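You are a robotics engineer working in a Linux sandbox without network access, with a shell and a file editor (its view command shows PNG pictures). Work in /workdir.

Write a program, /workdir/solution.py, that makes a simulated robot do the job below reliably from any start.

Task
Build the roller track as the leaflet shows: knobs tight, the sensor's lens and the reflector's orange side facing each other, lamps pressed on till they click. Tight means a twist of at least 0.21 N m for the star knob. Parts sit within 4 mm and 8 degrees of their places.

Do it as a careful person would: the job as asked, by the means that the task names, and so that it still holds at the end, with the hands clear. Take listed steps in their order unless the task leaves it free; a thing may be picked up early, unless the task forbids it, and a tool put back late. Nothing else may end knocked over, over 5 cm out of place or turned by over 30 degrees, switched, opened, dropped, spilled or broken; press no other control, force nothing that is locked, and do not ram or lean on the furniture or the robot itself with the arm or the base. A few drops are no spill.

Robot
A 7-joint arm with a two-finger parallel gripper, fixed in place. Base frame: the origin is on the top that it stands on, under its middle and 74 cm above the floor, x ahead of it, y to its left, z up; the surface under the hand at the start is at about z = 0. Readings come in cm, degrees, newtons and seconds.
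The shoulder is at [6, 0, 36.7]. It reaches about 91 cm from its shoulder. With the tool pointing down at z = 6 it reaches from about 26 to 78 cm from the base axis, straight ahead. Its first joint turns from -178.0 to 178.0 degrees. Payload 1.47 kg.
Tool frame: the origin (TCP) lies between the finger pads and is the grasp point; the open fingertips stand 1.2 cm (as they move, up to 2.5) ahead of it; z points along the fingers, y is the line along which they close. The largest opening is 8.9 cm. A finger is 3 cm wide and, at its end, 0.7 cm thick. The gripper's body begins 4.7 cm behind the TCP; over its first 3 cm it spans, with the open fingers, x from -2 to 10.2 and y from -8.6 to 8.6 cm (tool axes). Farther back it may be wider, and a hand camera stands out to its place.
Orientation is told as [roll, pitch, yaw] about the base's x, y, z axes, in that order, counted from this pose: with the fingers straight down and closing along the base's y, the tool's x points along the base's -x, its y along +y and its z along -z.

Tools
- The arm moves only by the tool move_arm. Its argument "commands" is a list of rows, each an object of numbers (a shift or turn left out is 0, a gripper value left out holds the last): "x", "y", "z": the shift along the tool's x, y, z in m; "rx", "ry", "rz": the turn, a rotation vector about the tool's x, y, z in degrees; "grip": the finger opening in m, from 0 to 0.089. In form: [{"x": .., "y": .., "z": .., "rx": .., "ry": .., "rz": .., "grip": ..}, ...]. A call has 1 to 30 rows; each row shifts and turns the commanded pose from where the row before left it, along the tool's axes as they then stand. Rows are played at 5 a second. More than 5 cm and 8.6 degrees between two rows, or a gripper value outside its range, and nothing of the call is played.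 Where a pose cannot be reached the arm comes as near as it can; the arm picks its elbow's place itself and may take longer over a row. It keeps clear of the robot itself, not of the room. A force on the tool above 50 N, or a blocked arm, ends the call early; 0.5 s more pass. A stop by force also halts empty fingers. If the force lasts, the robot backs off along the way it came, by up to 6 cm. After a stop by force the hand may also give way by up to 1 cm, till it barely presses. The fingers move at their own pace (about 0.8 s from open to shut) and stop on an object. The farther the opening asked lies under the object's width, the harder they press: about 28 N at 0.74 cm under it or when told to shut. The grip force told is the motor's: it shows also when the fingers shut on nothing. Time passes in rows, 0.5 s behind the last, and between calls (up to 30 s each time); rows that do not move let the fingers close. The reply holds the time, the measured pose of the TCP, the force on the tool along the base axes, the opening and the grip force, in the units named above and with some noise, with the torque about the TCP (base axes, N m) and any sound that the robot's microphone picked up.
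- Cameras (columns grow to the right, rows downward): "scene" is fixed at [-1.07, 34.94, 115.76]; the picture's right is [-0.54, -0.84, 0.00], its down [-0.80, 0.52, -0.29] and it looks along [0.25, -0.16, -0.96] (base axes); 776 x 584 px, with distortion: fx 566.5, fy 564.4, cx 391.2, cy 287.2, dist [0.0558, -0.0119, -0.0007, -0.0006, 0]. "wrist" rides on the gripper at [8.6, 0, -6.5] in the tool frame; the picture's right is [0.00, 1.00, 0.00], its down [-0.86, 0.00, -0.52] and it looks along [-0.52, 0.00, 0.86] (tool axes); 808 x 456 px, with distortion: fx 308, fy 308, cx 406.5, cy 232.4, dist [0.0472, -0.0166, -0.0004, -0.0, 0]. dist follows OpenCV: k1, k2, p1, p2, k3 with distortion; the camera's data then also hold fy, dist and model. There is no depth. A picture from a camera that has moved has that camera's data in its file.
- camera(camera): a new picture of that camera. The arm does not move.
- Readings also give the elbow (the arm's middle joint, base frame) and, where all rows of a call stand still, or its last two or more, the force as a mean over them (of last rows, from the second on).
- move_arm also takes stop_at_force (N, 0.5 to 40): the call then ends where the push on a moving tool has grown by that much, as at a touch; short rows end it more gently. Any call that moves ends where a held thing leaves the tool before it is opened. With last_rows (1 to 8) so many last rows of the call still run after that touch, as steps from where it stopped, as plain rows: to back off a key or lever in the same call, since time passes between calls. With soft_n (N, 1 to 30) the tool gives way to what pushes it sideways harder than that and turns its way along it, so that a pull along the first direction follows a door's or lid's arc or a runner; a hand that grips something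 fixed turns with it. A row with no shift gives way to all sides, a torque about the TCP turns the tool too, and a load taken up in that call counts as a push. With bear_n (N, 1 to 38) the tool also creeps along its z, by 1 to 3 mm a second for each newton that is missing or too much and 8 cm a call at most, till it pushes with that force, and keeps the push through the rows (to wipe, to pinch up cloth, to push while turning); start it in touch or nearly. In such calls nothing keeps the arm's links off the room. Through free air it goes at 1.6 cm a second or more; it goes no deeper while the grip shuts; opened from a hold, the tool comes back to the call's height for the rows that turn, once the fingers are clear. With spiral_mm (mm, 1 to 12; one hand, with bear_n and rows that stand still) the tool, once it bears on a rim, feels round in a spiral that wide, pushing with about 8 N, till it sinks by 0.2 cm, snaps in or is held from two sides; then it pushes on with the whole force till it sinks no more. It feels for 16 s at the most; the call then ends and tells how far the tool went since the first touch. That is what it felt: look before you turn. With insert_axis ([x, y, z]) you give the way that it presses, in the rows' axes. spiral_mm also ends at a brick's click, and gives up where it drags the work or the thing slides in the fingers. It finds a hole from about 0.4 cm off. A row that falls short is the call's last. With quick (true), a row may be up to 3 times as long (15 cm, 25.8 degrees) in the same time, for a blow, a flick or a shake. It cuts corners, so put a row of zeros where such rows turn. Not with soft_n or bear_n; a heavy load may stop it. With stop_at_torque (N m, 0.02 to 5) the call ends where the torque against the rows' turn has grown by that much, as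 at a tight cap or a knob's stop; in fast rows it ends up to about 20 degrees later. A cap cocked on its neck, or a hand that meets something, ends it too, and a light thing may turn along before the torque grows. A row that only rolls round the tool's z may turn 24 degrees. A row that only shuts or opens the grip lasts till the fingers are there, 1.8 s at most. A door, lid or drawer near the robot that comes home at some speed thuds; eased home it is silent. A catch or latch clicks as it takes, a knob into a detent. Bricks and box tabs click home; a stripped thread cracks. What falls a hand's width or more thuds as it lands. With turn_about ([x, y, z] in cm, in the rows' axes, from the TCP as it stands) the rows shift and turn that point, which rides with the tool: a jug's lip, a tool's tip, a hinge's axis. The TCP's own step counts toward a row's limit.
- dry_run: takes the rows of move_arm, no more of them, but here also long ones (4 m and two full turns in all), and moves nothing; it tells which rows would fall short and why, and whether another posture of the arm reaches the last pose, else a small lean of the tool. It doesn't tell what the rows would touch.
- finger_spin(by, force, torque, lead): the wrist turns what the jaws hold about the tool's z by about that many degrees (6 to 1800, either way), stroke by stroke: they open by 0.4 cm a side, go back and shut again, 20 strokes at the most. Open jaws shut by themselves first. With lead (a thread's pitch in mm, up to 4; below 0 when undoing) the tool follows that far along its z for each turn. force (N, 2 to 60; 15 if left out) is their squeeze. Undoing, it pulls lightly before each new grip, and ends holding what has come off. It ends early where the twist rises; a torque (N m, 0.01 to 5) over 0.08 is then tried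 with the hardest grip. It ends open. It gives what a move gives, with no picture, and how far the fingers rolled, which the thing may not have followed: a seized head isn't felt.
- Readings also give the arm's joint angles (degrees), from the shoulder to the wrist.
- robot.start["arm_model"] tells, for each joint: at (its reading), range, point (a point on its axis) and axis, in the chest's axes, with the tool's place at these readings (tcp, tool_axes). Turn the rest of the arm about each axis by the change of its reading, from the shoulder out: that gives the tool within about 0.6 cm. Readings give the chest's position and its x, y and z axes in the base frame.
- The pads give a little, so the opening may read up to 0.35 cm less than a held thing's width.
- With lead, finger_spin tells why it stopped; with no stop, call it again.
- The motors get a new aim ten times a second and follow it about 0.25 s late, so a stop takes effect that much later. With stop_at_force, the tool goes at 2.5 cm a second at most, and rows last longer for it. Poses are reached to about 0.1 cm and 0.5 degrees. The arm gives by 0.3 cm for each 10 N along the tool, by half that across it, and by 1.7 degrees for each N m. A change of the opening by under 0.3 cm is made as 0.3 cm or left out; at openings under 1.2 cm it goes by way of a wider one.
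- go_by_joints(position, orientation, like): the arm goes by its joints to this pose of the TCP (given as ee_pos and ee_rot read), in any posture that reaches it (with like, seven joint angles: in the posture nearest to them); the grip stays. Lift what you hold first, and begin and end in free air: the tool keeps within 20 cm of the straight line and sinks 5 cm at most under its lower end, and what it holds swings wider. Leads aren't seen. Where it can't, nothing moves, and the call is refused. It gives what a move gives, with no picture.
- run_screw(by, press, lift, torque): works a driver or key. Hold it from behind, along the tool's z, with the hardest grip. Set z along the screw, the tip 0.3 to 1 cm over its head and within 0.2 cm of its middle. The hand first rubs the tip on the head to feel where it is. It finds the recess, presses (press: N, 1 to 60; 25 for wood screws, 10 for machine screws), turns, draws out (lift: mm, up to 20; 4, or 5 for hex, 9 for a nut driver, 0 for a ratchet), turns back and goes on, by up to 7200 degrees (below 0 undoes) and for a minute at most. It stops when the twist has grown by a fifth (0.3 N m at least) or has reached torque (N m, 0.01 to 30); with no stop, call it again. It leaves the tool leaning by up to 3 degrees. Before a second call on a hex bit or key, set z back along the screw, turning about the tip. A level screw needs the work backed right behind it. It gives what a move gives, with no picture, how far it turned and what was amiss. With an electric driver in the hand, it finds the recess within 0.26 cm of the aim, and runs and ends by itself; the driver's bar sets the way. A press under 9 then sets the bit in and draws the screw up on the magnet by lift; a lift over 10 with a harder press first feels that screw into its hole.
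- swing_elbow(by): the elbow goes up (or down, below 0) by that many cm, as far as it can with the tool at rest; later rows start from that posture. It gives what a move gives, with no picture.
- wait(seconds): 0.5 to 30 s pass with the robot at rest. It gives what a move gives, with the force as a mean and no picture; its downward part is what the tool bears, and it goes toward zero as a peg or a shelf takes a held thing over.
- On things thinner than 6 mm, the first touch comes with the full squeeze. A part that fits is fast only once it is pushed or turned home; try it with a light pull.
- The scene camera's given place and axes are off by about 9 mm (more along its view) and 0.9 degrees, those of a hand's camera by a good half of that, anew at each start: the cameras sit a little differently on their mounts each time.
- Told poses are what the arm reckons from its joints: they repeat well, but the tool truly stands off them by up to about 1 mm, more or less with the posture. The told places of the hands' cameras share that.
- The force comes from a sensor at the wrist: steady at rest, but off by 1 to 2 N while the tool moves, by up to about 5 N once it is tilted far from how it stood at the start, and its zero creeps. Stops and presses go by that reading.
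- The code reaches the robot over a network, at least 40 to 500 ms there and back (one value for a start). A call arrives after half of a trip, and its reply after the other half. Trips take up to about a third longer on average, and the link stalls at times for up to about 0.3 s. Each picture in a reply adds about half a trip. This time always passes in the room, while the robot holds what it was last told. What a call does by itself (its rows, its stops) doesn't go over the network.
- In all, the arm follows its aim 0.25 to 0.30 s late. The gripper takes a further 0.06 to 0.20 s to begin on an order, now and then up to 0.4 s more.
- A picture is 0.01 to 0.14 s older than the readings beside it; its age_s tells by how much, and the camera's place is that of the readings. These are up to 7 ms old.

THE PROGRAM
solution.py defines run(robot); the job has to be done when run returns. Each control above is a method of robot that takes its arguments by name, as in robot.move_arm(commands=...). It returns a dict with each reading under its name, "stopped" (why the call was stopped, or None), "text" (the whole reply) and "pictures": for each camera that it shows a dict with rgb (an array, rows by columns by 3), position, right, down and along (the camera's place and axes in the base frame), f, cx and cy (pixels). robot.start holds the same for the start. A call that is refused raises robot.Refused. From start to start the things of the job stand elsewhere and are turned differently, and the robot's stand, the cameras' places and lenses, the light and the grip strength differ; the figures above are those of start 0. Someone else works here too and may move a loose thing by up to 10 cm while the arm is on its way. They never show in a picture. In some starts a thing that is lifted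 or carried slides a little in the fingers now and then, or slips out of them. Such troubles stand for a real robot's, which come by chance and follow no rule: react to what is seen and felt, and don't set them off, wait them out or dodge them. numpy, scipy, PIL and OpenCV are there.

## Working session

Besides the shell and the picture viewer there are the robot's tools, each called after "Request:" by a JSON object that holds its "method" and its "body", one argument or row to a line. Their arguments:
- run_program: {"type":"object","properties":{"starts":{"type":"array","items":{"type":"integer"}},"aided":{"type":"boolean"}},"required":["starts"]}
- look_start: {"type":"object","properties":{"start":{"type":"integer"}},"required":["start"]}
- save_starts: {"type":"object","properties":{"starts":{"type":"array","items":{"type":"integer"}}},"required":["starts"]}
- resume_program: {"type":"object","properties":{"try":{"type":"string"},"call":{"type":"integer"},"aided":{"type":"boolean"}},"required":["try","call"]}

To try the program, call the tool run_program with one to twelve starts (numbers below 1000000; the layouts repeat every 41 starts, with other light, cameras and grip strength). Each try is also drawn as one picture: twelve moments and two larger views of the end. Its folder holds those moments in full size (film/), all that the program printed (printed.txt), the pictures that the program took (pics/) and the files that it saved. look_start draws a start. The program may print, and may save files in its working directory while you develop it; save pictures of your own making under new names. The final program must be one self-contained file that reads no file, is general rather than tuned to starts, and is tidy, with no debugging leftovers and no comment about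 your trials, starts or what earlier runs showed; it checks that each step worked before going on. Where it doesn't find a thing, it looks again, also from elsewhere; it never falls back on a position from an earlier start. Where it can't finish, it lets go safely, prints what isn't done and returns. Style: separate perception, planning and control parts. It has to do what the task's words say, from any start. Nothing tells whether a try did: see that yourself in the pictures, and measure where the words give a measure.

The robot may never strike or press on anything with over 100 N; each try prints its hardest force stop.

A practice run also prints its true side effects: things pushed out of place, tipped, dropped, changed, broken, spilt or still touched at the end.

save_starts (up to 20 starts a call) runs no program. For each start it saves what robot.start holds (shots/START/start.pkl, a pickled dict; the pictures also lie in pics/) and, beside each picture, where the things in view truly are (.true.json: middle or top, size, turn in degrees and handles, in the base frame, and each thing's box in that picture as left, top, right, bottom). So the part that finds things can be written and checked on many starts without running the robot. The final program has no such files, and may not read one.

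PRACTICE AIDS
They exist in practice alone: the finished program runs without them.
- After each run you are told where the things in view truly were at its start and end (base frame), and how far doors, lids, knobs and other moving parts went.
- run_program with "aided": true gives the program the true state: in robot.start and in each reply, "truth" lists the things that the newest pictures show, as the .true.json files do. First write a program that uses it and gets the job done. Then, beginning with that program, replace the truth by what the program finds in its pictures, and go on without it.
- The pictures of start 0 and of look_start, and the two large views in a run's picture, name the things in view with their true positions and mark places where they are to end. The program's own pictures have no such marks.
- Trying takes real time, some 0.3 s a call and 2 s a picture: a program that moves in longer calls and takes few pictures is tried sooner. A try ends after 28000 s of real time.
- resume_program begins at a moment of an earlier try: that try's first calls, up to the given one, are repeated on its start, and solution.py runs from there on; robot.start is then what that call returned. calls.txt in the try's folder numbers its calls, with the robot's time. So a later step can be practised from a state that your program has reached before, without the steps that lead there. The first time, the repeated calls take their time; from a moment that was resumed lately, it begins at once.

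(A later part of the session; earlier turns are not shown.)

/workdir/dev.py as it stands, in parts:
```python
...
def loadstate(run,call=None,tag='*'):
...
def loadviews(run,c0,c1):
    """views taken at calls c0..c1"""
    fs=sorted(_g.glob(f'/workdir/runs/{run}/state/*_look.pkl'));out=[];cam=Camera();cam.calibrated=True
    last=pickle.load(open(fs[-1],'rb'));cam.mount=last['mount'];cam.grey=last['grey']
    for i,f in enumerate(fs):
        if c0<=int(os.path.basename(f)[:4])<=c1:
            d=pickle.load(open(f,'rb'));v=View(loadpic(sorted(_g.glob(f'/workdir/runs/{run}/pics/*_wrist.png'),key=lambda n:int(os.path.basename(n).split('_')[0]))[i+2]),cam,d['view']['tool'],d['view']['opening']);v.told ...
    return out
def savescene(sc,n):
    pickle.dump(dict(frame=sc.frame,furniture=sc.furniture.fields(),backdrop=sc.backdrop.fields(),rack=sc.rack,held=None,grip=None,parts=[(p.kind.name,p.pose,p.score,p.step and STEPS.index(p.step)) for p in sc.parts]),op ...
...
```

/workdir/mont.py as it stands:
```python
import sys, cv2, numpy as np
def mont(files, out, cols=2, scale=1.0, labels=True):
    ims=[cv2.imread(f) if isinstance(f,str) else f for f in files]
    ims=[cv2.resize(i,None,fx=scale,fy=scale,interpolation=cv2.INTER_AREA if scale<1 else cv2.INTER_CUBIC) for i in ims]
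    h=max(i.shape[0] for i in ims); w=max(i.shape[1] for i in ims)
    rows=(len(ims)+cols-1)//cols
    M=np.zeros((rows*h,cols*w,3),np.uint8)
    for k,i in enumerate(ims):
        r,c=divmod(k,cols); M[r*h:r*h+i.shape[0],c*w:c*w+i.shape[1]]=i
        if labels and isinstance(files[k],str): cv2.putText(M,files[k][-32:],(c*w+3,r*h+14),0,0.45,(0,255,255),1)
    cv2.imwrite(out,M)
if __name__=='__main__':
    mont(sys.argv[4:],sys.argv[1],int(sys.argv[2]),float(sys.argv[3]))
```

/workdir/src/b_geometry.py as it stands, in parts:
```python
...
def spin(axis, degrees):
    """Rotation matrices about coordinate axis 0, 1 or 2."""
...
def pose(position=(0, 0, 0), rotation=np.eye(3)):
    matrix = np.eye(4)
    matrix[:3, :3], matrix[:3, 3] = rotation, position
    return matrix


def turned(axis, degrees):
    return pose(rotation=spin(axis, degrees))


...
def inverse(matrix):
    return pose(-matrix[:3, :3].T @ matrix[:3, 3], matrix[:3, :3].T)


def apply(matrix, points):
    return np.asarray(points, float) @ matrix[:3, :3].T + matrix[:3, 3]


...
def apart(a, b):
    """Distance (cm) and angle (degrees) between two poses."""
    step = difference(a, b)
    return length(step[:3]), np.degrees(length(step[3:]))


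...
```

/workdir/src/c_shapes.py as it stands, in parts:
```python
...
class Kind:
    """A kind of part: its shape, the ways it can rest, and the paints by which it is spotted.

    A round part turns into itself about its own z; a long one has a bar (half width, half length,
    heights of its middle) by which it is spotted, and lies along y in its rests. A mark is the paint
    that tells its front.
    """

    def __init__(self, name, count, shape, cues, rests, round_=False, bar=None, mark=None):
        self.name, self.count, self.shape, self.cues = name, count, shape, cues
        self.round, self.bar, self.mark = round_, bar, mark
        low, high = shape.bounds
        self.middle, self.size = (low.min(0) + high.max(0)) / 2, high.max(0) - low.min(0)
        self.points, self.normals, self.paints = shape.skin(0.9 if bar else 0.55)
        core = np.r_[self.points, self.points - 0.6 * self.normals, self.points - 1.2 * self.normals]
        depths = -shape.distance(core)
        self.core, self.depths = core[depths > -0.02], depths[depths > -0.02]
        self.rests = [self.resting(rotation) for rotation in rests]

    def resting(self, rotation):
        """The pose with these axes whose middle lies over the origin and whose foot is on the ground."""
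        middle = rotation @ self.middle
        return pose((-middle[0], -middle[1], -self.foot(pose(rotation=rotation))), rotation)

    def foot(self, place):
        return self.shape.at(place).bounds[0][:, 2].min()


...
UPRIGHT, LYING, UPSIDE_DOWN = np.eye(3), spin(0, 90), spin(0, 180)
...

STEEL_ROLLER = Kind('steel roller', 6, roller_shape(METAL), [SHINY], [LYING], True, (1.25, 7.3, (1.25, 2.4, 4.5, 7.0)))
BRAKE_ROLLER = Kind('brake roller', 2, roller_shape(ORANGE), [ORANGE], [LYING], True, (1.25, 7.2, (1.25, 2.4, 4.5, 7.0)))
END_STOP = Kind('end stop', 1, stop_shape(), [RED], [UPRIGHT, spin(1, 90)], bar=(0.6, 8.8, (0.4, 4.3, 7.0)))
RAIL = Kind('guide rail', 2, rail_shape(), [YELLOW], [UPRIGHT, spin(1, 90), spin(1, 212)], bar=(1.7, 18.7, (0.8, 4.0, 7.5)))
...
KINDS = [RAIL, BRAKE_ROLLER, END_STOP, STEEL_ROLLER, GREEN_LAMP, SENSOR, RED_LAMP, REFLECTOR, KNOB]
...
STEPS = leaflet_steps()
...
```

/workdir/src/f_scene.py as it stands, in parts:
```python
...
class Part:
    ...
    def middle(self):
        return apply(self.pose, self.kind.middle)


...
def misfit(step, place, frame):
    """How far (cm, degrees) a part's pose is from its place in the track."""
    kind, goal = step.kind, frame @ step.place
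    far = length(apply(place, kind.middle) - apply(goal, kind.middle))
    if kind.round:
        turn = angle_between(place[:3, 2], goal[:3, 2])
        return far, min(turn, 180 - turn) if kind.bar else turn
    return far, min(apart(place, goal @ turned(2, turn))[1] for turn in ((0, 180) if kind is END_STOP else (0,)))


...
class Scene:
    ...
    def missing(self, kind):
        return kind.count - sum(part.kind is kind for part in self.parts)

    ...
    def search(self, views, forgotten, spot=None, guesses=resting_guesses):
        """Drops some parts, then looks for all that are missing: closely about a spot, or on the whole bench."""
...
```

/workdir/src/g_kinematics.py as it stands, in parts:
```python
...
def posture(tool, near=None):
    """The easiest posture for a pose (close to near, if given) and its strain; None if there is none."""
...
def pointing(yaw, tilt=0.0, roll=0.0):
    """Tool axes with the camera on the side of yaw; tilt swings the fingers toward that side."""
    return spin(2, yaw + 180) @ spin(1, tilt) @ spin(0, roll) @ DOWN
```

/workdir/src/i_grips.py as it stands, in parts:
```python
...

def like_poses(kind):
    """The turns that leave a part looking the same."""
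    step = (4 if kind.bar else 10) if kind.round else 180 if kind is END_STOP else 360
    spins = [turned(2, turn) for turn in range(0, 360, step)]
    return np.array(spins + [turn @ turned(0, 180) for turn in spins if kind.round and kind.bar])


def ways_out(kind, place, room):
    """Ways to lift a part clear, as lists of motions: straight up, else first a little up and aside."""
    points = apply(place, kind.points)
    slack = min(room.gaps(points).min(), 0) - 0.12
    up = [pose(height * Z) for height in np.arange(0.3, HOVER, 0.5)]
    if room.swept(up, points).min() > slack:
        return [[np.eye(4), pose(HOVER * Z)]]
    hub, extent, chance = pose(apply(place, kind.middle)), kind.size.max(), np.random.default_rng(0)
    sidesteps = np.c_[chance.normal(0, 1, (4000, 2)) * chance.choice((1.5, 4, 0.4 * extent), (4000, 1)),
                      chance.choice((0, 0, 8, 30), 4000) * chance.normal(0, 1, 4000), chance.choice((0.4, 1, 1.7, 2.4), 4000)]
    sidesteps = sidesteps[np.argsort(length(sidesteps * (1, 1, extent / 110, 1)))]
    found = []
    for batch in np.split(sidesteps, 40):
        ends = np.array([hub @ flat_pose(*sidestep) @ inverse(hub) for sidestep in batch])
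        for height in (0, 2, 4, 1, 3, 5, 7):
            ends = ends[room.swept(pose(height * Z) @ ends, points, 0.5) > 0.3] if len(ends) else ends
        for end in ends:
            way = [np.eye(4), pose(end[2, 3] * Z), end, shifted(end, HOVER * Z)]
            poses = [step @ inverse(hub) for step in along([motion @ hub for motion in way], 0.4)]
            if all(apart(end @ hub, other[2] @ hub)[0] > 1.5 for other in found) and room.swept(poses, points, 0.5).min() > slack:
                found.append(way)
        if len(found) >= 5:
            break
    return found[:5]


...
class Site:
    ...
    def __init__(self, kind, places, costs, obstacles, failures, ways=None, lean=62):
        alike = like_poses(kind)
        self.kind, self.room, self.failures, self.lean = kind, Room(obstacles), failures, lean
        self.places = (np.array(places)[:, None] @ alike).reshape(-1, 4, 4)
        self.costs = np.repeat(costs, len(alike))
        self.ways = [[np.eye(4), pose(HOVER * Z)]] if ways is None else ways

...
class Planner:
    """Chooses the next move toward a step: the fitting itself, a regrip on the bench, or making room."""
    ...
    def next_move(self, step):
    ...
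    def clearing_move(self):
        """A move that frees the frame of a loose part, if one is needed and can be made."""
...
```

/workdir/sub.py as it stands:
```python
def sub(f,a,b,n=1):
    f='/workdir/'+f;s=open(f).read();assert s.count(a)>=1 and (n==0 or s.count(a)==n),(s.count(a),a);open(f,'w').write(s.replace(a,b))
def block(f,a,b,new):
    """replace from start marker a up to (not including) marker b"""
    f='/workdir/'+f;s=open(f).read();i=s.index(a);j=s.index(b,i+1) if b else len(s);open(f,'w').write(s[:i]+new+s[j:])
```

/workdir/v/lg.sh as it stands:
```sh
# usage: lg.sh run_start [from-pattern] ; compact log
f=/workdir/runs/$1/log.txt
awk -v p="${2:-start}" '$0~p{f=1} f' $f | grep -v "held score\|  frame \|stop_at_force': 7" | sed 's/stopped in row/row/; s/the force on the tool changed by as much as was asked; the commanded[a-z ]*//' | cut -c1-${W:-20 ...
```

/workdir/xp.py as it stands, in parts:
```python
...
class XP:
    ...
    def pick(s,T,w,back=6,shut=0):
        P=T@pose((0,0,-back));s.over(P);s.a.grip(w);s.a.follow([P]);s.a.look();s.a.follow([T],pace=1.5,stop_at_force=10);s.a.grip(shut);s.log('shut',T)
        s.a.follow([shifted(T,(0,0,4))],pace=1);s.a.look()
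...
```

```bash
cd /workdir && cat src/d_vision.py | sed -n 1,300p; cat v/det.py; cat py
```

```text
# ======================================================================================
# Perception: pictures, colours and the fitting of shapes to edges
# ======================================================================================

# Paint: hue (degrees), its tolerance, least and greatest saturation.
COLOURS = {BLUE: (221, 16, 0.30, 2), CYAN: (202, 10, 0.40, 2), YELLOW: (45, 9, 0.56, 2),
           ORANGE: (22, 9, 0.66, 2), RED: (1, 12, 0.48, 2), GREEN: (133, 20, 0.24, 2), WOOD: (32, 9, 0.26, 0.66)}


def ramp(value, zero, one):
    return np.clip((value - zero) / (one - zero), 0, 1)


def sample(image, pixels):
    """Values of an image at pixel positions given in an array of any shape."""
    flat = pixels.reshape(-1, 2).astype(np.float32)
    rows = -(-len(flat) // 1024)
    grid = np.resize(flat, (rows, 1024, 2))
    values = cv2.remap(image, grid, None, cv2.INTER_LINEAR, borderMode=cv2.BORDER_REPLICATE)
    return values.reshape(rows * 1024, -1)[:len(flat)].reshape(pixels.shape[:-1] + image.shape[2:])


class Camera:
    """What is learnt about a camera: how it truly sits, and how the grey table looks in it."""

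    def __init__(self):
        self.mount = np.eye(4)
        self.grey = None
        self.calibrated = False

    def balance(self, pictures):
        pixels = np.concatenate([cv2.blur(rgb, (5, 5))[::4, ::4].reshape(-1, 3) for rgb in pictures]) + 1.0
        pixels = pixels[pixels.mean(1) > 0.6 * np.median(pixels)]
        tint = np.log(pixels / pixels.mean(1, keepdims=True))
        centre = np.zeros(3)
        for reach in (0.25, 0.12, 0.06, 0.04):
            close = length(tint - centre) < reach
            centre = np.median(tint[close], axis=0)
        self.grey = np.median(pixels[close], axis=0)


class View:
    """One picture, with the pose that it was taken from."""

    def __init__(self, picture, camera, tool=None, opening=None):
        self.rgb, self.camera, self.tool, self.opening = np.ascontiguousarray(picture['rgb']), camera, tool, opening
        axes = Rotation.from_matrix(np.array([picture['right'], picture['down'], picture['along']]).T)
        self.told = pose(picture['position'], axes.as_matrix())
        self.slack = np.zeros(6)
        self.focal = np.array([picture['f'], picture.get('fy', picture['f'])])
        self.middle = np.array([picture['cx'], picture['cy']])
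        self.bend = np.array(picture.get('dist', np.zeros(5)), float)
        self.size = np.array(self.rgb.shape[1::-1])
        self.maps, self.telling = {}, {}
        self.depth = self.behind = None
        self.update()

    def update(self):
        self.pose = nudged(self.told @ self.camera.mount, self.slack)
        self.eye = self.pose[:3, 3]

    def project(self, points):
        local = (points - self.eye) @ self.pose[:3, :3]
        depth = np.maximum(local[..., 2], 1e-3)
        x, y = local[..., 0] / depth, local[..., 1] / depth
        square = np.minimum(x * x + y * y, 2.8)
        k1, k2, p1, p2, k3 = self.bend
        scale = 1 + square * (k1 + square * (k2 + square * k3))
        skew = np.where(square < 2.8, 1.0, 0.0)
        return self.middle + self.focal * np.stack([x * scale + skew * (2 * p1 * x * y + p2 * (square + 2 * x * x)),
                                                    y * scale + skew * (2 * p2 * x * y + p1 * (square + 2 * y * y))], -1)

    def rays(self, pixels):
        matrix = np.array([[self.focal[0], 0, self.middle[0]], [0, self.focal[1], self.middle[1]], [0, 0, 1]])
        flat = cv2.undistortPoints(np.array(pixels, float).reshape(-1, 1, 2), matrix, self.bend).reshape(-1, 2)
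        return unit(np.c_[flat, np.ones(len(flat))]) @ self.pose[:3, :3].T

    def shows(self, pixels, border=3):
        """Whether pixels lie in the picture; before calibration, the fingers' corner is left out."""
        column, row, (width, height) = pixels[..., 0], pixels[..., 1], self.size
        inside = (column > border) & (column < width - 1 - border) & (row > border) & (row < height - 1 - border)
        if self.tool is not None and not self.camera.calibrated:
            inside &= (row < 0.55 * height) | (np.abs(column / width - 0.5) < 0.07)
        return inside

    def fingers(self, grow=0.12):
        if self.tool is None or not self.camera.calibrated:
            return FRAME[:0]
        return finger_shapes(self.opening, grow).at(nudged(self.tool, np.r_[self.slack[:3], 0, 0, 0]))

    def image(self):
        """The picture, slightly smoothed, in units of the table's grey."""
        if 'image' not in self.maps:
            self.maps['image'] = cv2.GaussianBlur((self.rgb / self.camera.grey).astype(np.float32), (0, 0), 0.7)
        return self.maps['image']

    def likeness(self, paint, pixels):
        """How well the colours at pixels go with a paint, from 0 to 1."""
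        if paint not in self.maps:
            self.maps[paint] = np.round(255 * self.paint_map(paint)).astype(np.uint8)
        return sample(self.maps[paint], pixels) / np.float32(255)

    def paint_map(self, paint):
        hue, saturation, value = cv2.split(cv2.cvtColor(self.image(), cv2.COLOR_RGB2HSV))
        saturation = saturation * value / (value + 0.04)
        if paint in COLOURS:
            middle, spread, low, high = COLOURS[paint]
            return (ramp(np.abs(wrapped(hue - middle)), spread + 3, spread - 3) * ramp(value, 0.08, 0.18)
                    * ramp(saturation, low - 0.07, low + 0.07) * ramp(saturation, high + 0.07, high - 0.07))
        if paint == BLACK:
            return ramp(value, 0.62, 0.38) * ramp(saturation * value, 0.17, 0.09)
        if paint == WHITE:
            return ramp(saturation, 0.36, 0.2) * ramp(value, 0.3, 0.5)
        if paint == PAPER:
            red, _, blue = cv2.split(cv2.blur(self.image(), (3, 3)))
            warmth = (red - blue) / (value + 0.05)
            return ramp(warmth, 0.005, 0.04) * ramp(warmth, 0.22, 0.15)
        if paint == BRIGHT:
            usual = cv2.medianBlur(np.clip(value * 100, 1, 255).astype(np.uint8), int(4000 / self.eye[2]) | 1) / 100
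            return ramp(value / np.maximum(usual, 0.95 * np.median(value)), 1.08, 1.25) * ramp(saturation, 0.3, 0.18)
        size = 0.3 * self.focal[0] / self.eye[2]
        change = np.hypot(*np.gradient(cv2.GaussianBlur(np.log(value + 0.1), (0, 0), size / 2))) * size
        return ramp(cv2.GaussianBlur(change, (0, 0), size), 0.04, 0.14) * ramp(saturation * value, 0.25, 0.12)

    def learn_backdrop(self, known):
        """Notes how far the known things are, and their paints, at every third pixel."""
        columns, rows = np.meshgrid(*(np.arange(1, size, 3) for size in self.size))
        solid = known + self.fingers(0.2)
        strips = np.array_split(self.rays(np.stack([columns, rows], -1)), 8)
        depth, piece, _ = map(np.concatenate, zip(*(solid.cast(self.eye, strip) for strip in strips)))
        self.depth = ndimage.minimum_filter(depth.reshape(rows.shape), 2)
        self.behind = np.where(piece < 0, PLAIN, solid.paint[piece]).reshape(rows.shape)
        self.telling = {}

    def reaches(self, points):
        """Whether points are in the picture and in front of the backdrop; their pixels and backdrop cells."""
        pixels = self.project(points)
        row, column = (np.clip(pixels[..., 1 - i] / 3, 0, size - 1).astype(int) for i, size in enumerate(self.depth.shape))
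        ahead = length(points - self.eye) < self.depth[row, column] + 0.6
        return self.shows(pixels) & ahead, pixels, (row, column)

    def testimony(self, points, paint):
        """How much the view has to say on whether points bear a paint, and what it says."""
        if paint not in self.telling:
            alike = [PAPER, paint] + ([METAL, BLACK] if paint in (BRIGHT, SHINY) else [])
            self.telling[paint] = ~ndimage.maximum_filter(np.isin(self.behind, alike), 3)
        seen, pixels, cells = self.reaches(points)
        return seen & self.telling[paint][cells], self.likeness(paint, pixels)


class Contour:
    """The edges of a solid that a view should show, and where the picture has them."""

    def __init__(self, solid, view, others=None, gap=4.0, fingers=None):
        self.view = view
        scale = length(solid.centre - view.eye).mean() / view.focal[0]
        points, tangents = solid.outline(view.eye, gap * scale)
        keep = view.shows(view.project(points))
        points, tangents = points[keep], tangents[keep]
        rays = unit(points - view.eye)
        depth = length(points - view.eye)
        across = np.cross(rays, tangents)
        fingers = view.fingers() if fingers is None else fingers
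        scene = union([solid, fingers] + ([] if others is None else [others]))
        keep = (solid.cast(view.eye, rays)[0] > depth - 0.06) & (length(across) > 0.25)
        keep &= scene[len(solid):].cast(view.eye, rays)[0] > depth - 0.5
        points, tangents, rays, depth, across = (a[keep] for a in (points, tangents, rays, depth, unit(across)))
        sides = []
        for sign in (-1, 1):
            beside = unit(rays + sign * across * 1.6 / view.focal[0])
            far, piece, normal = scene.cast(view.eye, beside)
            hit = view.eye + beside * np.minimum(far, 1e3)[:, None]
            sides.append((piece, normal, hit, np.where(piece < 0, PLAIN, scene.paint[piece])))
        (piece_a, normal_a, hit_a, paint_a), (piece_b, normal_b, hit_b, paint_b) = sides
        own = np.stack([(piece >= 0) & (piece < len(solid)) for piece in (piece_a, piece_b)], 1)
        on_finger = np.stack([(piece >= len(solid)) & (piece < len(solid) + len(fingers))
                              for piece in (piece_a, piece_b)], 1).any(1)
        crease = ((normal_a * normal_b).sum(1) < 0.8) | (np.abs(((hit_a - hit_b) * normal_a).sum(1)) > 0.25)
        border = (paint_a != paint_b) | ~own.all(1)
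        keep = own.any(1) & (border | crease) & ~(on_finger & (paint_a == paint_b))
        self.points, self.border, self.own = points[keep], border[keep], own[keep]
        self.paints = np.stack([paint_a, paint_b], 1)[keep]
        self.pixels = view.project(self.points)
        self.along = unit(view.project(self.points + 0.01 * tangents[keep]) - self.pixels)
        self.normal = self.along[:, ::-1] * (1, -1)
        toward = view.project(self.points + 0.01 * across[keep]) - self.pixels
        self.normal *= np.sign((self.normal * toward).sum(1))[:, None]
        self.slope = np.stack([((view.project(self.points + 0.01 * axis) - self.pixels) * self.normal).sum(1) * 100
                               for axis in np.eye(3)], 1)

    def search(self, reach):
        """Offsets (pixels, along the normals) of the best edges within reach, and their quality."""
        if not len(self.points):
            return np.zeros(0), np.zeros(0)
        steps = np.arange(-np.ceil(reach) - 3, np.ceil(reach) + 4)
        line = self.pixels[:, None] + steps[:, None] * self.normal[:, None]
        colour = np.mean([sample(self.view.image(), line + aside * self.along[:, None])
                          for aside in (-1.5, 0, 1.5)], 0)
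        change = colour[:, 2:] - colour[:, :-2]
        light = change.mean(2, keepdims=True)
        size = np.sqrt(light[..., 0] ** 2 + 1.5 * ((change - light) ** 2).sum(2))
        before, here, after = size[:, 1:-3], size[:, 2:-2], size[:, 3:-1]
        strength = here / (colour[:, 3:-3].mean(2) + 0.15)
        quality = np.where((here >= before) & (here > after), ramp(strength, 0.04, 0.2) + 0.3 * np.minimum(strength, 1), 0)
        for paint in np.unique(self.paints):
            if paint < METAL:
                rows = (self.paints == paint).any(1)
                like = self.view.likeness(paint, line[rows])
                for side, seen in enumerate((like[:, 1:-5], like[:, 5:-1])):
                    expected = (self.paints[rows, side] == paint)[:, None]
                    mine = self.own[rows, side][:, None]
                    quality[rows] *= np.where(expected, np.where(mine, 0.1 + 0.9 * seen, 0.6 + 0.4 * seen),
                                              1 - (0.4 if paint in (PAPER, BLACK, WHITE) else 0.75) * seen)
        best = (quality * np.exp(-(steps[3:-3] / reach) ** 2)).argmax(1)
        pick = np.arange(len(best)), best
        fine = 0.5 * (before[pick] - after[pick]) / (before[pick] - 2 * here[pick] + after[pick] - 1e-6)
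        return steps[3:-3][best] + np.clip(fine, -0.5, 0.5), np.minimum(quality[pick], 1)

    def rows(self, origin):
        """How the edges move along their normals when the solid is nudged about origin."""
        return np.c_[self.slope, np.cross(self.points - origin, self.slope)]


def robust_step(rows, offsets, weights, scale, stiffness, pull):
    """The step that best explains the offsets, held to pull by the stiffness matrix."""
    step = np.zeros(rows.shape[1])
    for widen in (2.0, 1.3, 1.0, 1.0):
        weight = weights / (1 + ((offsets - rows @ step) / (scale * widen)) ** 2) ** 2 / (4 * scale) ** 2
        normal = rows.T @ (rows * weight[:, None]) + stiffness
        step = np.linalg.solve(normal, rows.T @ (weight * offsets) + stiffness @ pull)
    return step, normal


def stiffness_of(shift, turn, axes=np.eye(3)):
    """Stiffness that lets a pose stray by about shift (cm) and turn (degrees) along the axes."""
    matrix = np.zeros((6, 6))
    matrix[:3, :3] = axes / (np.ones(3) * shift) ** 2 @ axes.T
    matrix[3:, 3:] = axes / np.radians(np.ones(3) * turn) ** 2 @ axes.T
    return matrix


def fit(shape, start, views, others, stiffness, reaches=(10, 6, 4, 2.5, 2), gap=4.0, pivot=None, anchor=None):
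    """Moves a shape from start onto its edges; gives the pose and the share of its border found."""
    middle = pose(shape.centre.mean(0) if pivot is None else pivot)
    here, anchor = start @ middle, (start if anchor is None else anchor) @ middle
    shape = shape.at(inverse(middle))
    found = 0.0
    for reach in reaches:
        contours = [Contour(shape.at(here), view, others, gap) for view in views]
        if sum(len(contour.points) for contour in contours) < 8:
            return start, 0.0
        rows = np.concatenate([contour.rows(here[:3, 3]) for contour in contours])
        border = np.concatenate([contour.border for contour in contours])
        offsets, quality = map(np.concatenate, zip(*(contour.search(reach) for contour in contours)))
        step, _ = robust_step(rows, offsets, quality * np.where(border, 1, 0.4), max(0.6, reach / 3), stiffness,
                              difference(here, anchor))
        here = nudged(here, step)
        found = (border * ramp(quality, 0.05, 0.4) * ramp(np.abs(offsets - rows @ step), 1.8, 0.8)).sum() / (border.sum() + 4)
    return here @ inverse(middle), found


def calibrate(frame, views, camera, reaches=(22, 16, 11, 8, 5, 4, 3, 2, 2)):
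    """Finds the frame's pose and the camera's true seat together, from views of the frame."""
    count = len(views)
    stiffness = np.zeros((12 + 6 * count,) * 2)
    stiffness[:6, :6] = stiffness_of((5, 5, 0.05), (0.03, 0.03, 10))
    stiffness[6:12, 6:12] = stiffness_of(0.6, 1.0)
    for reach in reaches:
        rows, offsets, weights = [], [], []
        for i, view in enumerate(views):
            contour = Contour(FRAME.at(frame), view, gap=5.0)
            offset, quality = contour.search(reach)
            block = np.zeros((len(offset), len(stiffness)))
            own = -contour.rows(view.eye)
            block[:, :6] = contour.rows(frame[:3, 3])
            block[:, 6:12] = np.c_[own[:, :3] @ view.told[:3, :3], own[:, 3:] @ view.told[:3, :3]]
            block[:, 12 + 6 * i:18 + 6 * i] = own
            stiffness[12 + 6 * i:18 + 6 * i, 12 + 6 * i:18 + 6 * i] = stiffness_of(0.05, 0.06)
            rows.append(block)
            offsets.append(offset)
            weights.append(quality * np.where(contour.border, 1, 0.3 if reach < 6 else 0))
        rows, offsets, weights = map(np.concatenate, (rows, offsets, weights))
        level = flat_pose(*frame[:2, 3], heading(frame[:3, 0]))
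        pull = np.concatenate([difference(frame, level), difference(camera.mount, np.eye(4))]
                              + [-view.slack for view in views])
        step, _ = robust_step(rows, offsets, weights, max(0.5, reach / 3), stiffness, pull)
        frame, camera.mount = nudged(frame, step[:6]), nudged(camera.mount, step[6:12])
        camera.calibrated = camera.calibrated or reach < 5
        for i, view in enumerate(views):
            view.slack = view.slack + step[12 + 6 * i:18 + 6 * i]
            view.update()
    return frame, (weights * (np.abs(offsets - rows @ step) < 1)).sum() / (weights.sum() + 1e-6)
from dev import *
def report(n,sc,t):
    tr=truths(n);out=[]
    for kind in KINDS:
        tk=[np.array(x['centre']) for x in tr if kind.name.split()[-1] in x['name'] and kind.name[:5] in x['name']+kind.name[:5]*(not kind.bar)]
        res=[]
        for p in sc.loose(kind):
            d=min((length(p.middle()-x) for x in tk),default=9)
            if p.score<.6 or .35<d<3 or (d>=3 and len(tk)>=kind.count): res.append(f'{p.score:.2f}'+(f'({d:.1f})' if d<3 else f'(?{p.middle().round().astype(int)})'))
        lost=[x.round().astype(int) for x in tk if all(length(p.middle()-x)>3 for q in [0] for p in sc.loose() if p.kind.name[-4:]==kind.name[-4:])]
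        if res or sc.missing(kind) or lost: out.append(f"{kind.name[:6]} {'**' if sc.missing(kind) else ''}{' '.join(res).replace('0.','.')}{' LOST'+str(lost).replace('array','') if lost else ''}")
    print(n,' | '.join(out),f'{time.time()-t:.0f}s',flush=True)
def detect(n):
    F,views=survey(n);t=time.time();sc=Scene(F);sc.find_furniture(views);sc.search(views,[]);report(n,sc,t);return sc
if __name__=='__main__':
    for n in map(int,sys.argv[1:]): savescene(detect(n),n)
#!/bin/bash
cd /workdir; PYTHONPATH=$PYTHONPATH:/workdir OMP_NUM_THREADS=1 OPENBLAS_NUM_THREADS=1 exec python3 "$@"
```

```bash
cd /workdir && W=220 bash v/lg.sh 031_start28 "ADVANCE end stop" | head -90
```

```text
   518 #256  ADVANCE end stop
   518 #256   MOVE end stop at [28.4 36.4  4.3] -> end stop lean 0,0 cost 0.0,0.2,0.5 op 2.2,2.2 ways 2
   524 #260    refit approach end stop score 0.96 moved [0.04 0.16] err [0.13 0.1  0.  ]
   530 #262    grasped w 0.4
   556 #276    lowered, above -0.09
   561 #279    refit leave end stop score 0.85 moved [0.05 0.17] err [-0.3  -0.05  0.  ]
   561 #279  ADVANCE far guide rail
   561 #279   MOVE guide rail at [  3.5 -26.8   1.2] -> far guide rail lean 0,0 cost 1.1,1.4,1.1 op 2.1,2.1 ways 2
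   564 #282    refit approach guide rail score 0.93 moved [0.01 0.14] err [ 0.13 -0.06 -0.01]
   570 #284    grasped w 0.29
   586 #294    lowered, above 0.08
   592 #297    refit leave guide rail score 0.94 moved [0.07 0.27] err [ 0.05 -0.   -0.01]
   592 #297  ADVANCE near guide rail
   592 #297   MOVE guide rail at [  3.  -32.    1.2] -> near guide rail lean 0,0 cost 0.3,1.2,2.4 op 2.1,2.1 ways 2
   601 #304    refit approach guide rail score 0.86 moved [0.05 0.15] err [ 0.07 -0.02 -0.01]
   607 #306    grasped w 0.29
   628 #316    lowered, above 0.08
   633 #319    refit leave guide rail score 0.9 moved [0.   0.16] err [-0.01  0.01 -0.02]
   633 #319  ADVANCE star knob 1
   633 #319   MOVE star knob at [15.2 -9.3  1.5] -> [-17.  35.   1.] lean 14,10 cost 2.2,0.9,0.6 op 2.8,3.4 ways 2
   641 #324    refit approach star knob score 0.57 moved [0.07 1.22] err [ 0.22  0.1  -0.02]
   646 #326    grasped w 1.68
   666 #338    lowered, above -0.2
   672 #341    refit leave star knob score 0.69 moved [0.22 0.22] err [-0.03  0.   -0.02]
   672 #341  ADVANCE star knob 1
   672 #341   MOVE star knob at [-17.8  32.9   1.5] -> [-18.  36.  -0.] lean 50,40 cost 0.7,6.5,3.4 op 4.8,4.8 ways 2
   678 #345    refit approach star knob score 0.77 moved [0.04 0.22] err [ 0.    0.02 -0.02]
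   685 #347    grasped w 2.91
   703 #359    lowered, above 0.09
   709 #362    refit leave star knob score 0.76 moved [0.02 0.02] err [ 0.1   0.1  -0.07]
   709 #362  ADVANCE star knob 1
   709 #362   MOVE star knob at [-18.   36.    1.9] -> star knob 1 lean 0,0 cost 0.3,0.0,0.0 op 4.8,4.8 ways 2
   712 #365    refit approach star knob score 0.68 moved [0.1  0.09] err [ 0.02  0.17 -0.07]
   718 #367    grasped w 2.91
   734 #377    lowered, above 0.68
   798 #378        finger_spin {'by': 1080, 'force': 20, 'torque': 0.3, 'lead': 1.25} [ 9.87 15.16 11.77] w 4.45 F [-0.1, 0.7, 0.7] None [] [] 
   858 #379        finger_spin {'by': 1080, 'force': 20, 'torque': 0.3, 'lead': 1.25} [ 9.91 15.2  11.42] w 4.45 F [0.1, 0.7, 0.4] None [] [] 
   891 #380        finger_spin {'by': 1080, 'force': 20, 'torque': 0.3, 'lead': 1.25} [ 9.95 15.2  11.36] w 4.45 F [0.1, 0.4, 0.6] the twist at the wrist rose to the torque asked for [] [] 
   896 #383    refit leave star knob score 0.46 moved [0.1  0.07] err [0.09 0.12 0.03]
   896 #383  ADVANCE star knob 2
   896 #383   MOVE star knob at [  1.4 -37.3   2.7] -> [  3. -27.   0.] lean 36,60 cost 3.0,5.4,8.0 op 3.8,4.8 ways 2
   901 #387    refit approach star knob score 0.7 moved [0.13 0.51] 
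   901 #387    refit strays reflector score 0.27 moved [0.07 1.02] err [ 0.08 -0.03  0.04]
   907 #389    grasped w 3.01
   929 #403    lowered, above -0.19
   934 #406    refit leave star knob score 0.68 moved [0.08 0.14] err [-0.07 -0.04 -0.07]
   934 #406  ADVANCE star knob 2
   934 #406   MOVE star knob at [  2.9 -27.    1.9] -> star knob 2 lean 0,0 cost 0.3,0.0,0.0 op 4.8,4.8 ways 2
   941 #411    refit approach star knob score 0.66 moved [0.16 0.07] 
   948 #414  SETBACK the fingers did not close on the star knob [('star knob', array([  3.1, -27. ,   1.9]))]
   952 #415   look_again ['star knob'] [  3.07 -27.03   1.93]
   955 #417     REFUSED go_by_joints it found no way there; nothing moved [-49. -11.  29. 161.  63.  16. -50.] [ -65.  -21.   55.  167.  125.    6. -100.] [ 32. -16.  17.]
   972 #430    DISPLACED ['end stop']
   972 #430    search 5 views cpu 6.54 [('star knob', [4.5, -34.0, 1.8], 1.0, 0.8)] MISSING ['end stop']
   972 #430    search 5 views cpu 8.75 [] MISSING ['end stop']
   972 #430  ADVANCE end stop
   972 #430   planned False cpu 0.0
   972 #430  SURVEY
  1020 #459    search 12 views cpu 3.41 [('green lamp', [22.1, -40.2, 2.0], 1.0, 0.84), ('sensor', [-32.9, -51.1, 1.0], 0.0, 0.7), ('red lamp', [9.2, -54.1, 1.8], 1.0, 0.78), ('reflector', [2.7, -46.5, 5.2], 1.0, 0.7), (
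  1020 #459    search 12 views cpu 3.51 [] MISSING ['end stop']
  1020 #459  ADVANCE end stop
  1020 #459   planned False cpu 0.0
  1020 #459  SURVEY
  1037 #462     REFUSED go_by_joints it found no way there; nothing moved [-140.  -46.    0.   80.   11.   51.   58.] [-171.  -72.  -17.   94.   -3.   34.   24.] [  8.  20. 103.]
  1058 #467     REFUSED go_by_joints it found no way there; nothing moved [-169.  -54.  -56.  131.  -54.   77.   50.] [-143.  -74.  -42.  113.  -33.   60.   41.] [-25.  29.  68.]
  1077 #468     REFUSED go_by_joints it found no way there; nothing moved [-140.  -76.  -41.  113.  -37.   62.   43.] [-116.  -95.  -28.   96.  -12.   44.   32.] [-11.  36.  88.]
  1091 #470     REFUSED go_by_joints it found no way there; nothing moved [-78. -77.  -2.  70. -26.  38.  -6.] [-83. -43.   9.  61. -16.  41. -17.] [ 13.  -3. 116.]
  1127 #502    search 12 views cpu 4.26 [('green lamp', [22.1, -40.2, 2.0], 1.0, 0.84), ('sensor', [-32.8, -51.1, 0.9], 0.0, 0.68, 'front?'), ('red lamp', [9.2, -54.2, 1.8], 1.0, 0.74), ('reflector', [2.7, -46.5, 5.2], 1
  1127 #502   look_again ['sensor'] [-32.85 -51.13   0.91]
  1148 #514    search 17 views cpu 1.06 [('sensor', [-32.9, -51.1, 1.0], -0.0, 0.8)] MISSING ['end stop']
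  1148 #514    search 12 views cpu 3.14 [] MISSING ['end stop']
  1148 #514  ADVANCE end stop
  1148 #514   planned False cpu 0.0
  1148 #514  SURVEY
  1183 #545    search 12 views cpu 2.88 [('green lamp', [22.1, -40.2, 2.0], 1.0, 0.82), ('sensor', [-32.9, -51.1, 1.0], 0.0, 0.68), ('red lamp', [9.2, -54.1, 1.8], 1.0, 0.78), ('reflector', [2.7, -46.5, 5.2], 1.0, 0.64),
  1183 #545    search 12 views cpu 2.85 [] MISSING ['end stop']
  1183 #545  ADVANCE end stop
  1183 #545   planned False cpu 0.0
  1183 #545  SURVEY
  1214 #555     REFUSED go_by_joints it found no way there; nothing moved [-169.  -49.  -54.   94.   56.   71.   -5.] [-106. -110.  -10.   96.   -9.   55.   40.] [ 4. 37. 85.]
  1257 #590    search 12 views cpu 2.94 [('green lamp', [22.1, -40.2, 2.0], 1.0, 0.85), ('sensor', [-32.8, -51.1, 0.9], 0.0, 0.71, 'front?'), ('red lamp', [9.2, -54.2, 1.8], 1.0, 0.81), ('reflector', [2.7, -46.5, 5.2], 1
  1257 #590   look_again ['sensor'] [-32.81 -51.13   0.92]
  1277 #602    search 17 views cpu 1.09 [('sensor', [-32.9, -51.1, 1.0], -0.0, 0.83)] MISSING ['end stop']
  1277 #602    search 12 views cpu 2.95 [] MISSING ['end stop']
  1277 #602  ADVANCE end stop
  1277 #602   planned False cpu 0.0
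  1277 #602  SURVEY
  1311 #633    search 12 views cpu 3.81 [('green lamp', [22.1, -40.2, 2.0], 1.0, 0.85), ('sensor', [-32.9, -51.2, 1.0], 0.0, 0.69), ('red lamp', [9.2, -54.2, 1.8], 1.0, 0.77), ('reflector', [2.7, -46.5, 5.2], 1.0, 0.69),
  1311 #633    search 12 views cpu 3.67 [] MISSING ['end stop']
  1311 #633  ADVANCE end stop
```

```bash
cd /workdir && cat > v/t1.py <<'E'
from dev import *
d,sc=loadstate('031_start28',430,'advance')
views=loadviews('031_start28',416,430)
print(len(views),[k.name for k in KINDS if sc.missing(k)])
t=time.time();old=list(sc.parts)
sc.search(views,[],apply(sc.frame,(3,-27,2)),tumbled_guesses)
for p in sc.parts:
    if p not in old: print(p.kind.name,apply(inverse(sc.frame),p.middle()),p.score,(inverse(sc.frame)@p.pose)[:3,:3])
print(time.time()-t)
if not sc.missing(END_STOP):
    pl=Planner(sc);t=time.time()
    m=pl.clearing_move() or pl.next_move(STEPS[8])
    print(type(m).__name__, m and m.part.kind.name, m and getattr(m,'step',None) and m.step.name, m and m.pick.cost, time.time()-t)
    savescene(sc,100)
# survey views
d,sc=loadstate('031_start28',459,'advance')
views=loadviews('031_start28',431,459);old=list(sc.parts);t=time.time()
sc.search(views,[],None,tumbled_guesses)
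for p in sc.parts:
    if p not in old: print(p.kind.name,apply(inverse(sc.frame),p.middle()),p.score,(inverse(sc.frame)@p.pose)[:3,:3])
print(time.time()-t)
E
./py v/t1.py
```

```text
5 ['end stop']
end stop [  0.32 -18.57   6.56] 0.7357434499218918 [[-0.   -0.93  0.37]
 [-1.   -0.   -0.01]
 [ 0.01 -0.37 -0.93]]
4.540192604064941
Shove end stop None 1.3764551537666494 7.065863132476807
end stop [  0.38 -18.53   6.55] 0.5512487714914341 [[ 0.   -0.93 -0.37]
 [ 1.   -0.    0.01]
 [-0.01 -0.37  0.93]]
7.889308929443359
```

```bash
cd /workdir && cat > v/e1.py <<'E'
from sub import *
sub('src/c_shapes.py','''        self.rests = [self.resting(rotation) for rotation in rests]
''','''        self.rests = [self.resting(rotation) for rotation in rests]
        spins = [turned(2, turn) for turn in range(0, 360, (4 if bar else 10) if round_ else 180 if two_ended else 360)]
        self.alike = np.array(spins + [turn @ turned(0, 180) for turn in spins if two_ended])
''')
sub('src/c_shapes.py','''round_=False, bar=None, mark=None):''','''round_=False, two_ended=False, bar=None, mark=None):''')
sub('src/c_shapes.py','''    A round part turns into itself about its own z; a long one has a bar (half width, half length,
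    heights of its middle) by which it is spotted, and lies along y in its rests. A mark is the paint
    that tells its front.
''','''    A round part turns into itself about its own z, a two-ended one looks the same upside down; alike
    holds all such turns. A long part has a bar (half width, half length, heights of its middle) by which
    it is spotted, and lies along y in its rests. A mark is the paint that tells its front.
''')
sub('src/c_shapes.py','''[LYING], True, (1.25, 7.3,''','''[LYING], True, True, (1.25, 7.3,''')
sub('src/c_shapes.py','''[LYING], True, (1.25, 7.2,''','''[LYING], True, True, (1.25, 7.2,''')
sub('src/c_shapes.py','''[UPRIGHT, spin(1, 90)], bar=(0.6, 8.8''','''[UPRIGHT, spin(1, 90)], False, True, (0.6, 8.8''')
block('src/i_grips.py','def like_poses(kind):','def ways_out','')
sub('src/i_grips.py','''        alike = like_poses(kind)
''','')
sub('src/i_grips.py','''(np.array(places)[:, None] @ alike).reshape(-1, 4, 4)
        self.costs = np.repeat(costs, len(alike))''','''(np.array(places)[:, None] @ kind.alike).reshape(-1, 4, 4)
        self.costs = np.repeat(costs, len(kind.alike))''')
sub('src/f_scene.py','''min(apart(place, goal @ turned(2, turn))[1] for turn in ((0, 180) if kind is END_STOP else (0,)))''','''min(apart(place, goal @ turn)[1] for turn in kind.alike)''')
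E
./py v/e1.py; cat sub.py; grep -n "like_poses" -r src v/*.py hooks.py; ./py v/t1.py
```

```text
def sub(f,a,b,n=1):
    f='/workdir/'+f;s=open(f).read();assert s.count(a)>=1 and (n==0 or s.count(a)==n),(s.count(a),a);open(f,'w').write(s.replace(a,b))
def block(f,a,b,new):
    """replace from start marker a up to (not including) marker b"""
    f='/workdir/'+f;s=open(f).read();i=s.index(a);j=s.index(b,i+1) if b else len(s);open(f,'w').write(s[:i]+new+s[j:])
v/e1.py:18:block('src/i_grips.py','def like_poses(kind):','def ways_out','')
v/e1.py:19:sub('src/i_grips.py','''        alike = like_poses(kind)
5 ['end stop']
end stop [  0.32 -18.57   6.56] 0.7357434499218918 [[-0.   -0.93  0.37]
 [-1.   -0.   -0.01]
 [ 0.01 -0.37 -0.93]]
4.3651649951934814
Move end stop None 1.0236689563942736 0.48618292808532715
end stop [  0.38 -18.53   6.55] 0.5512487714914341 [[ 0.   -0.93 -0.37]
 [ 1.   -0.    0.01]
 [-0.01 -0.37  0.93]]
7.684935569763184
```

```bash
cd /workdir && for f in runs/0{2[0-9],3[0-9]}_start*/log.txt; do n=$(grep -c "grasped" $f); s=$(grep -c "slipped out" $f); echo "$f moves $n slips $s"; grep -B3 "SETBACK.*slipped out" $f | cut -c1-200; done 2>/dev/null | grep -v "moves 0" | head -90
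```

```text
runs/020_start0/log.txt moves 13 slips 0
runs/020_start1/log.txt moves 32 slips 0
runs/020_start3/log.txt moves 31 slips 0
runs/020_start8/log.txt moves 36 slips 3
   277 #144    refit approach steel roller score 0.43 moved [0.08 0.1 ] err [0.05 0.01 0.05]
   283 #146    grasped w 2.44
   285 #147        move_arm {'stop_at_force': 15} [-23.11  41.05   5.68] w 0.0 F [0.2, 0.1, 0.4] stopped in row 5: the held thing left the tool; the commanded pose is now the measured one [] [] 
   285 #147  SETBACK the steel roller slipped out of the fingers []
--
   466 #240    refit approach guide rail score 0.94 moved [0.04 0.16] err [ 0.07 -0.04 -0.02]
   472 #242    grasped w 0.27
   474 #243        move_arm {'stop_at_force': 15} [ 12.76 -22.75   7.38] w 0.0 F [-0.3, 0.0, -0.3] stopped in row 7: the held thing left the tool; the commanded pose is now the measured one [] [] 
   474 #243  SETBACK the guide rail slipped out of the fingers []
--
   833 #346    held score 0.56 shift [ 0.03 -0.01  0.07] turn [ 0.1  -0.93 -0.08] err [-0.1  -0.02 -0.19]
   835 #348    held score 0.73 shift [ 0.04 -0.01  0.01] turn [ 0.13  1.88 -0.11] err [-0.   -0.06 -0.21]
   838 #349        move_arm {'stop_at_force': 10} [ 21.37 -29.2    6.7 ] w 0.0 F [0.0, 0.2, 1.0] stopped in row 7: the held thing left the tool; the commanded pose is now the measured one [] [] 
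   838 #349  SETBACK the star knob slipped out of the fingers []
runs/027_start0/log.txt moves 25 slips 1
   413 #226    refit approach end stop score 0.88 moved [0.3  2.15] err [ 0.21  0.01 -0.01]
   419 #228    grasped w 0.4
   422 #229        move_arm {'stop_at_force': 15} [27.97 34.88 14.04] w 0.0 F [0.3, 0.7, 0.0] stopped in row 12: the held thing left the tool; the commanded pose is now the measured on [] [] 
   422 #229  SETBACK the end stop slipped out of the fingers []
runs/027_start1/log.txt moves 13 slips 0
runs/027_start3/log.txt moves 25 slips 0
runs/027_start9/log.txt moves 25 slips 1
   184 #100    refit approach steel roller score 0.59 moved [0.05 0.28] err [ 0.04  0.09 -0.  ]
   190 #102    grasped w 2.47
   193 #103        move_arm {'stop_at_force': 15} [-11.68  36.09  10.23] w 0.0 F [0.0, -0.3, 0.2] stopped in row 11: the held thing left the tool; the commanded pose is now the measured on [] [] 
   193 #103  SETBACK the steel roller slipped out of the fingers []
runs/030_start27/log.txt moves 1 slips 0
runs/030_start6/log.txt moves 1 slips 0
runs/031_start1/log.txt moves 27 slips 0
runs/031_start12/log.txt moves 28 slips 0
runs/031_start28/log.txt moves 16 slips 0
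runs/031_start4/log.txt moves 26 slips 0
runs/031_start6/log.txt moves 27 slips 3
   165 #84     refit approach steel roller score 0.6 moved [0.06 0.31] err [-0.12  0.01 -0.01]
   171 #86     grasped w 2.47
   178 #88         go_by_joints {} [ 0.04 13.73 16.09] w 0.0 F [0.2, -0.4, 0.3] the held thing left the tool; the commanded pose is now the measured one [] [] 
   178 #88   SETBACK the steel roller slipped out of the fingers []
--
   582 #309    refit approach star knob score 0.75 moved [0.11 0.25] err [-0.    0.17 -0.02]
   588 #311    grasped w 2.93
   601 #317        go_by_joints {} [-17.34  31.6   13.05] w 0.0 F [0.0, 0.2, 0.4] the held thing left the tool; the commanded pose is now the measured one [] [] 
   601 #317  SETBACK the star knob slipped out of the fingers []
--
  1415 #515    refit approach star knob score 0.69 moved [0.07 0.04] err [ 0.09  0.03 -0.06]
  1421 #517    grasped w 2.96
  1424 #518        move_arm {'stop_at_force': 15} [ -0.07 -54.05  11.73] w 0.0 F [0.1, 0.8, 0.2] stopped in row 12: the held thing left the tool; the commanded pose is now the measured on [] [] 
  1424 #518  SETBACK the star knob slipped out of the fingers []
```

```bash
cd /workdir && cat > v/t2.py <<'E'
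from dev import *
for yaw in (-160,-145,-130,-115,-100,80,90,100,104,110,120,130,145):
  out=[]
  for far in (False,True):
    tool=pose(spin(2, yaw) @ X * (56 if far else 40) + 38 * Z, pointing(yaw, 28 if far else 16))
    j,e=posture(tool); out.append(f'{np.round(j) if j is not None else None} {e:.1f}')
  print(yaw,*out)
E
./py v/t2.py; head -c 600 runs/031_start28/calls.txt; grep -n "^27[3-7]" runs/031_start28/calls.txt | cut -c1-300; awk '$2>="#262" && $2<="#279"' runs/031_start28/log.txt | grep -E "^ +5[3-6]" | cut -c1-200
```

```text
-160 [-150.  -16.  -12.  129.   -3.   50.    0.] 0.0 [-147.    8.  -16.  109.    6.   35.   -6.] 0.1
-145 [-150.  -17.    0.  131.    2.   50.   -6.] 0.0 [-146.    7.   -2.  110.    4.   35.   -6.] 0.0
-130 [-137.  -19.   -0.  132.    2.   51.   -8.] 0.0 [-132.    5.   -3.  113.    5.   34.   -8.] 0.0
-115 [-124.  -21.    1.  134.    3.   51.  -10.] 0.0 [-112.    3.  -10.  115.    6.   34.  -10.] 0.0
-100 [-107.  -24.   -2.  137.    2.   52.  -10.] 0.0 [-29.   1. -78. 118.   8.  34. -12.] 0.8
80 [ 91. -28.  -1. 140.  -4.  53.  12.] 0.0 [ 98.  -4. -11. 123.  -7.  33.  12.] 0.0
90 [110. -27.  -9. 138.  -9.  53.  16.] 0.1 [ 72.  -2.  24. 121.  -4.  33.  10.] 0.1
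100 [160. -34. -43. 135. -33.  60.  34.] 2.2 [ 20.   9.  89. 118. -22.  36.  22.] 1.2
104 [-169.  -54.  -56.  131.  -55.   77.   50.] 8.0 [ 27.  16.  88. 116. -31.  38.  28.] 1.5
110 [-148.  -73.  -56.  129.  -69.   96.   58.] 12.1 [ 36.  26.  89. 114. -45.  44.  36.] 2.5
120 None inf [-130.  -42.  -86.  110.  -62.   56.   44.] 4.9
130 None inf [-105.  -87.  -61.  107. -101.   99.   48.] 18.7
145 [ 65. -54.  62. 126.  55.  75. -36.] 7.7 [-140.   32.  -83.  108.   46.   46.  -26.] 4.5
1 0.1 s camera
2 1.1 s move_arm
3 7.5 s go_by_joints
4 9.1 s go_by_joints
5 10.7 s go_by_joints
6 12.2 s go_by_joints
7 13.5 s go_by_joints
8 14.9 s go_by_joints
9 17.1 s go_by_joints
10 20.3 s go_by_joints
11 20.3 s camera
12 39.3 s move_arm
13 50.2 s move_arm
14 63.8 s move_arm
15 65.2 s go_by_joints
16 67.4 s go_by_joints
17 69.6 s go_by_joints
18 71.0 s go_by_joints
19 72.4 s go_by_joints
20 74.5 s go_by_joints
21 76.6 s go_by_joints
22 78.0 s go_by_joints
23 79.3 s go_by_joints
24 81.4 s go_by_joints
25 81.5 s camera
26 83.7 s go_by_joints
27 83.7 s camera
28 85.1 s go_by_joints
29 85.2 s273:273 546.9 s move_arm
274:274 547.1 s camera
275:275 549.0 s move_arm
276:276 555.5 s move_arm
277:277 556.7 s move_arm
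   530 #262    grasped w 0.4
   543 #270    held score 0.97 shift [-0.12  0.03 -0.16] turn [ 0.21 -1.34  0.12] err [ 0.04 -0.05  0.11]
   543 #270    frame [ 0.02 -0.   -0.01] [-0.01 -0.01 -0.01]
   545 #272    held score 0.97 shift [ 0.    0.   -0.04] turn [ 0.02 -0.02 -0.02] err [-0.01 -0.03  0.13]
   545 #272    frame [-0.   -0.01 -0.  ] [ 0.   -0.   -0.01]
   547 #274    held score 0.97 shift [ 0.    0.   -0.02] turn [ 0.   -0.03 -0.01] err [-0.04 -0.05  0.2 ]
   547 #274    frame [-0.01  0.02  0.01] [0.01 0.01 0.01]
   556 #276        move_arm {'stop_at_force': 7} [  0.12 -18.57   9.4 ] w 0.4 F [0.3, 0.6, 2.3] stopped in row 30: the force on the tool changed by as much as was asked; the commanded po [] [] 
   556 #276    lowered, above -0.09
   561 #279    refit leave end stop score 0.85 moved [0.05 0.17] err [-0.3  -0.05  0.  ]
   561 #279  ADVANCE far guide rail
   561 #279   MOVE guide rail at [  3.5 -26.8   1.2] -> far guide rail lean 0,0 cost 1.1,1.4,1.1 op 2.1,2.1 ways 2
```

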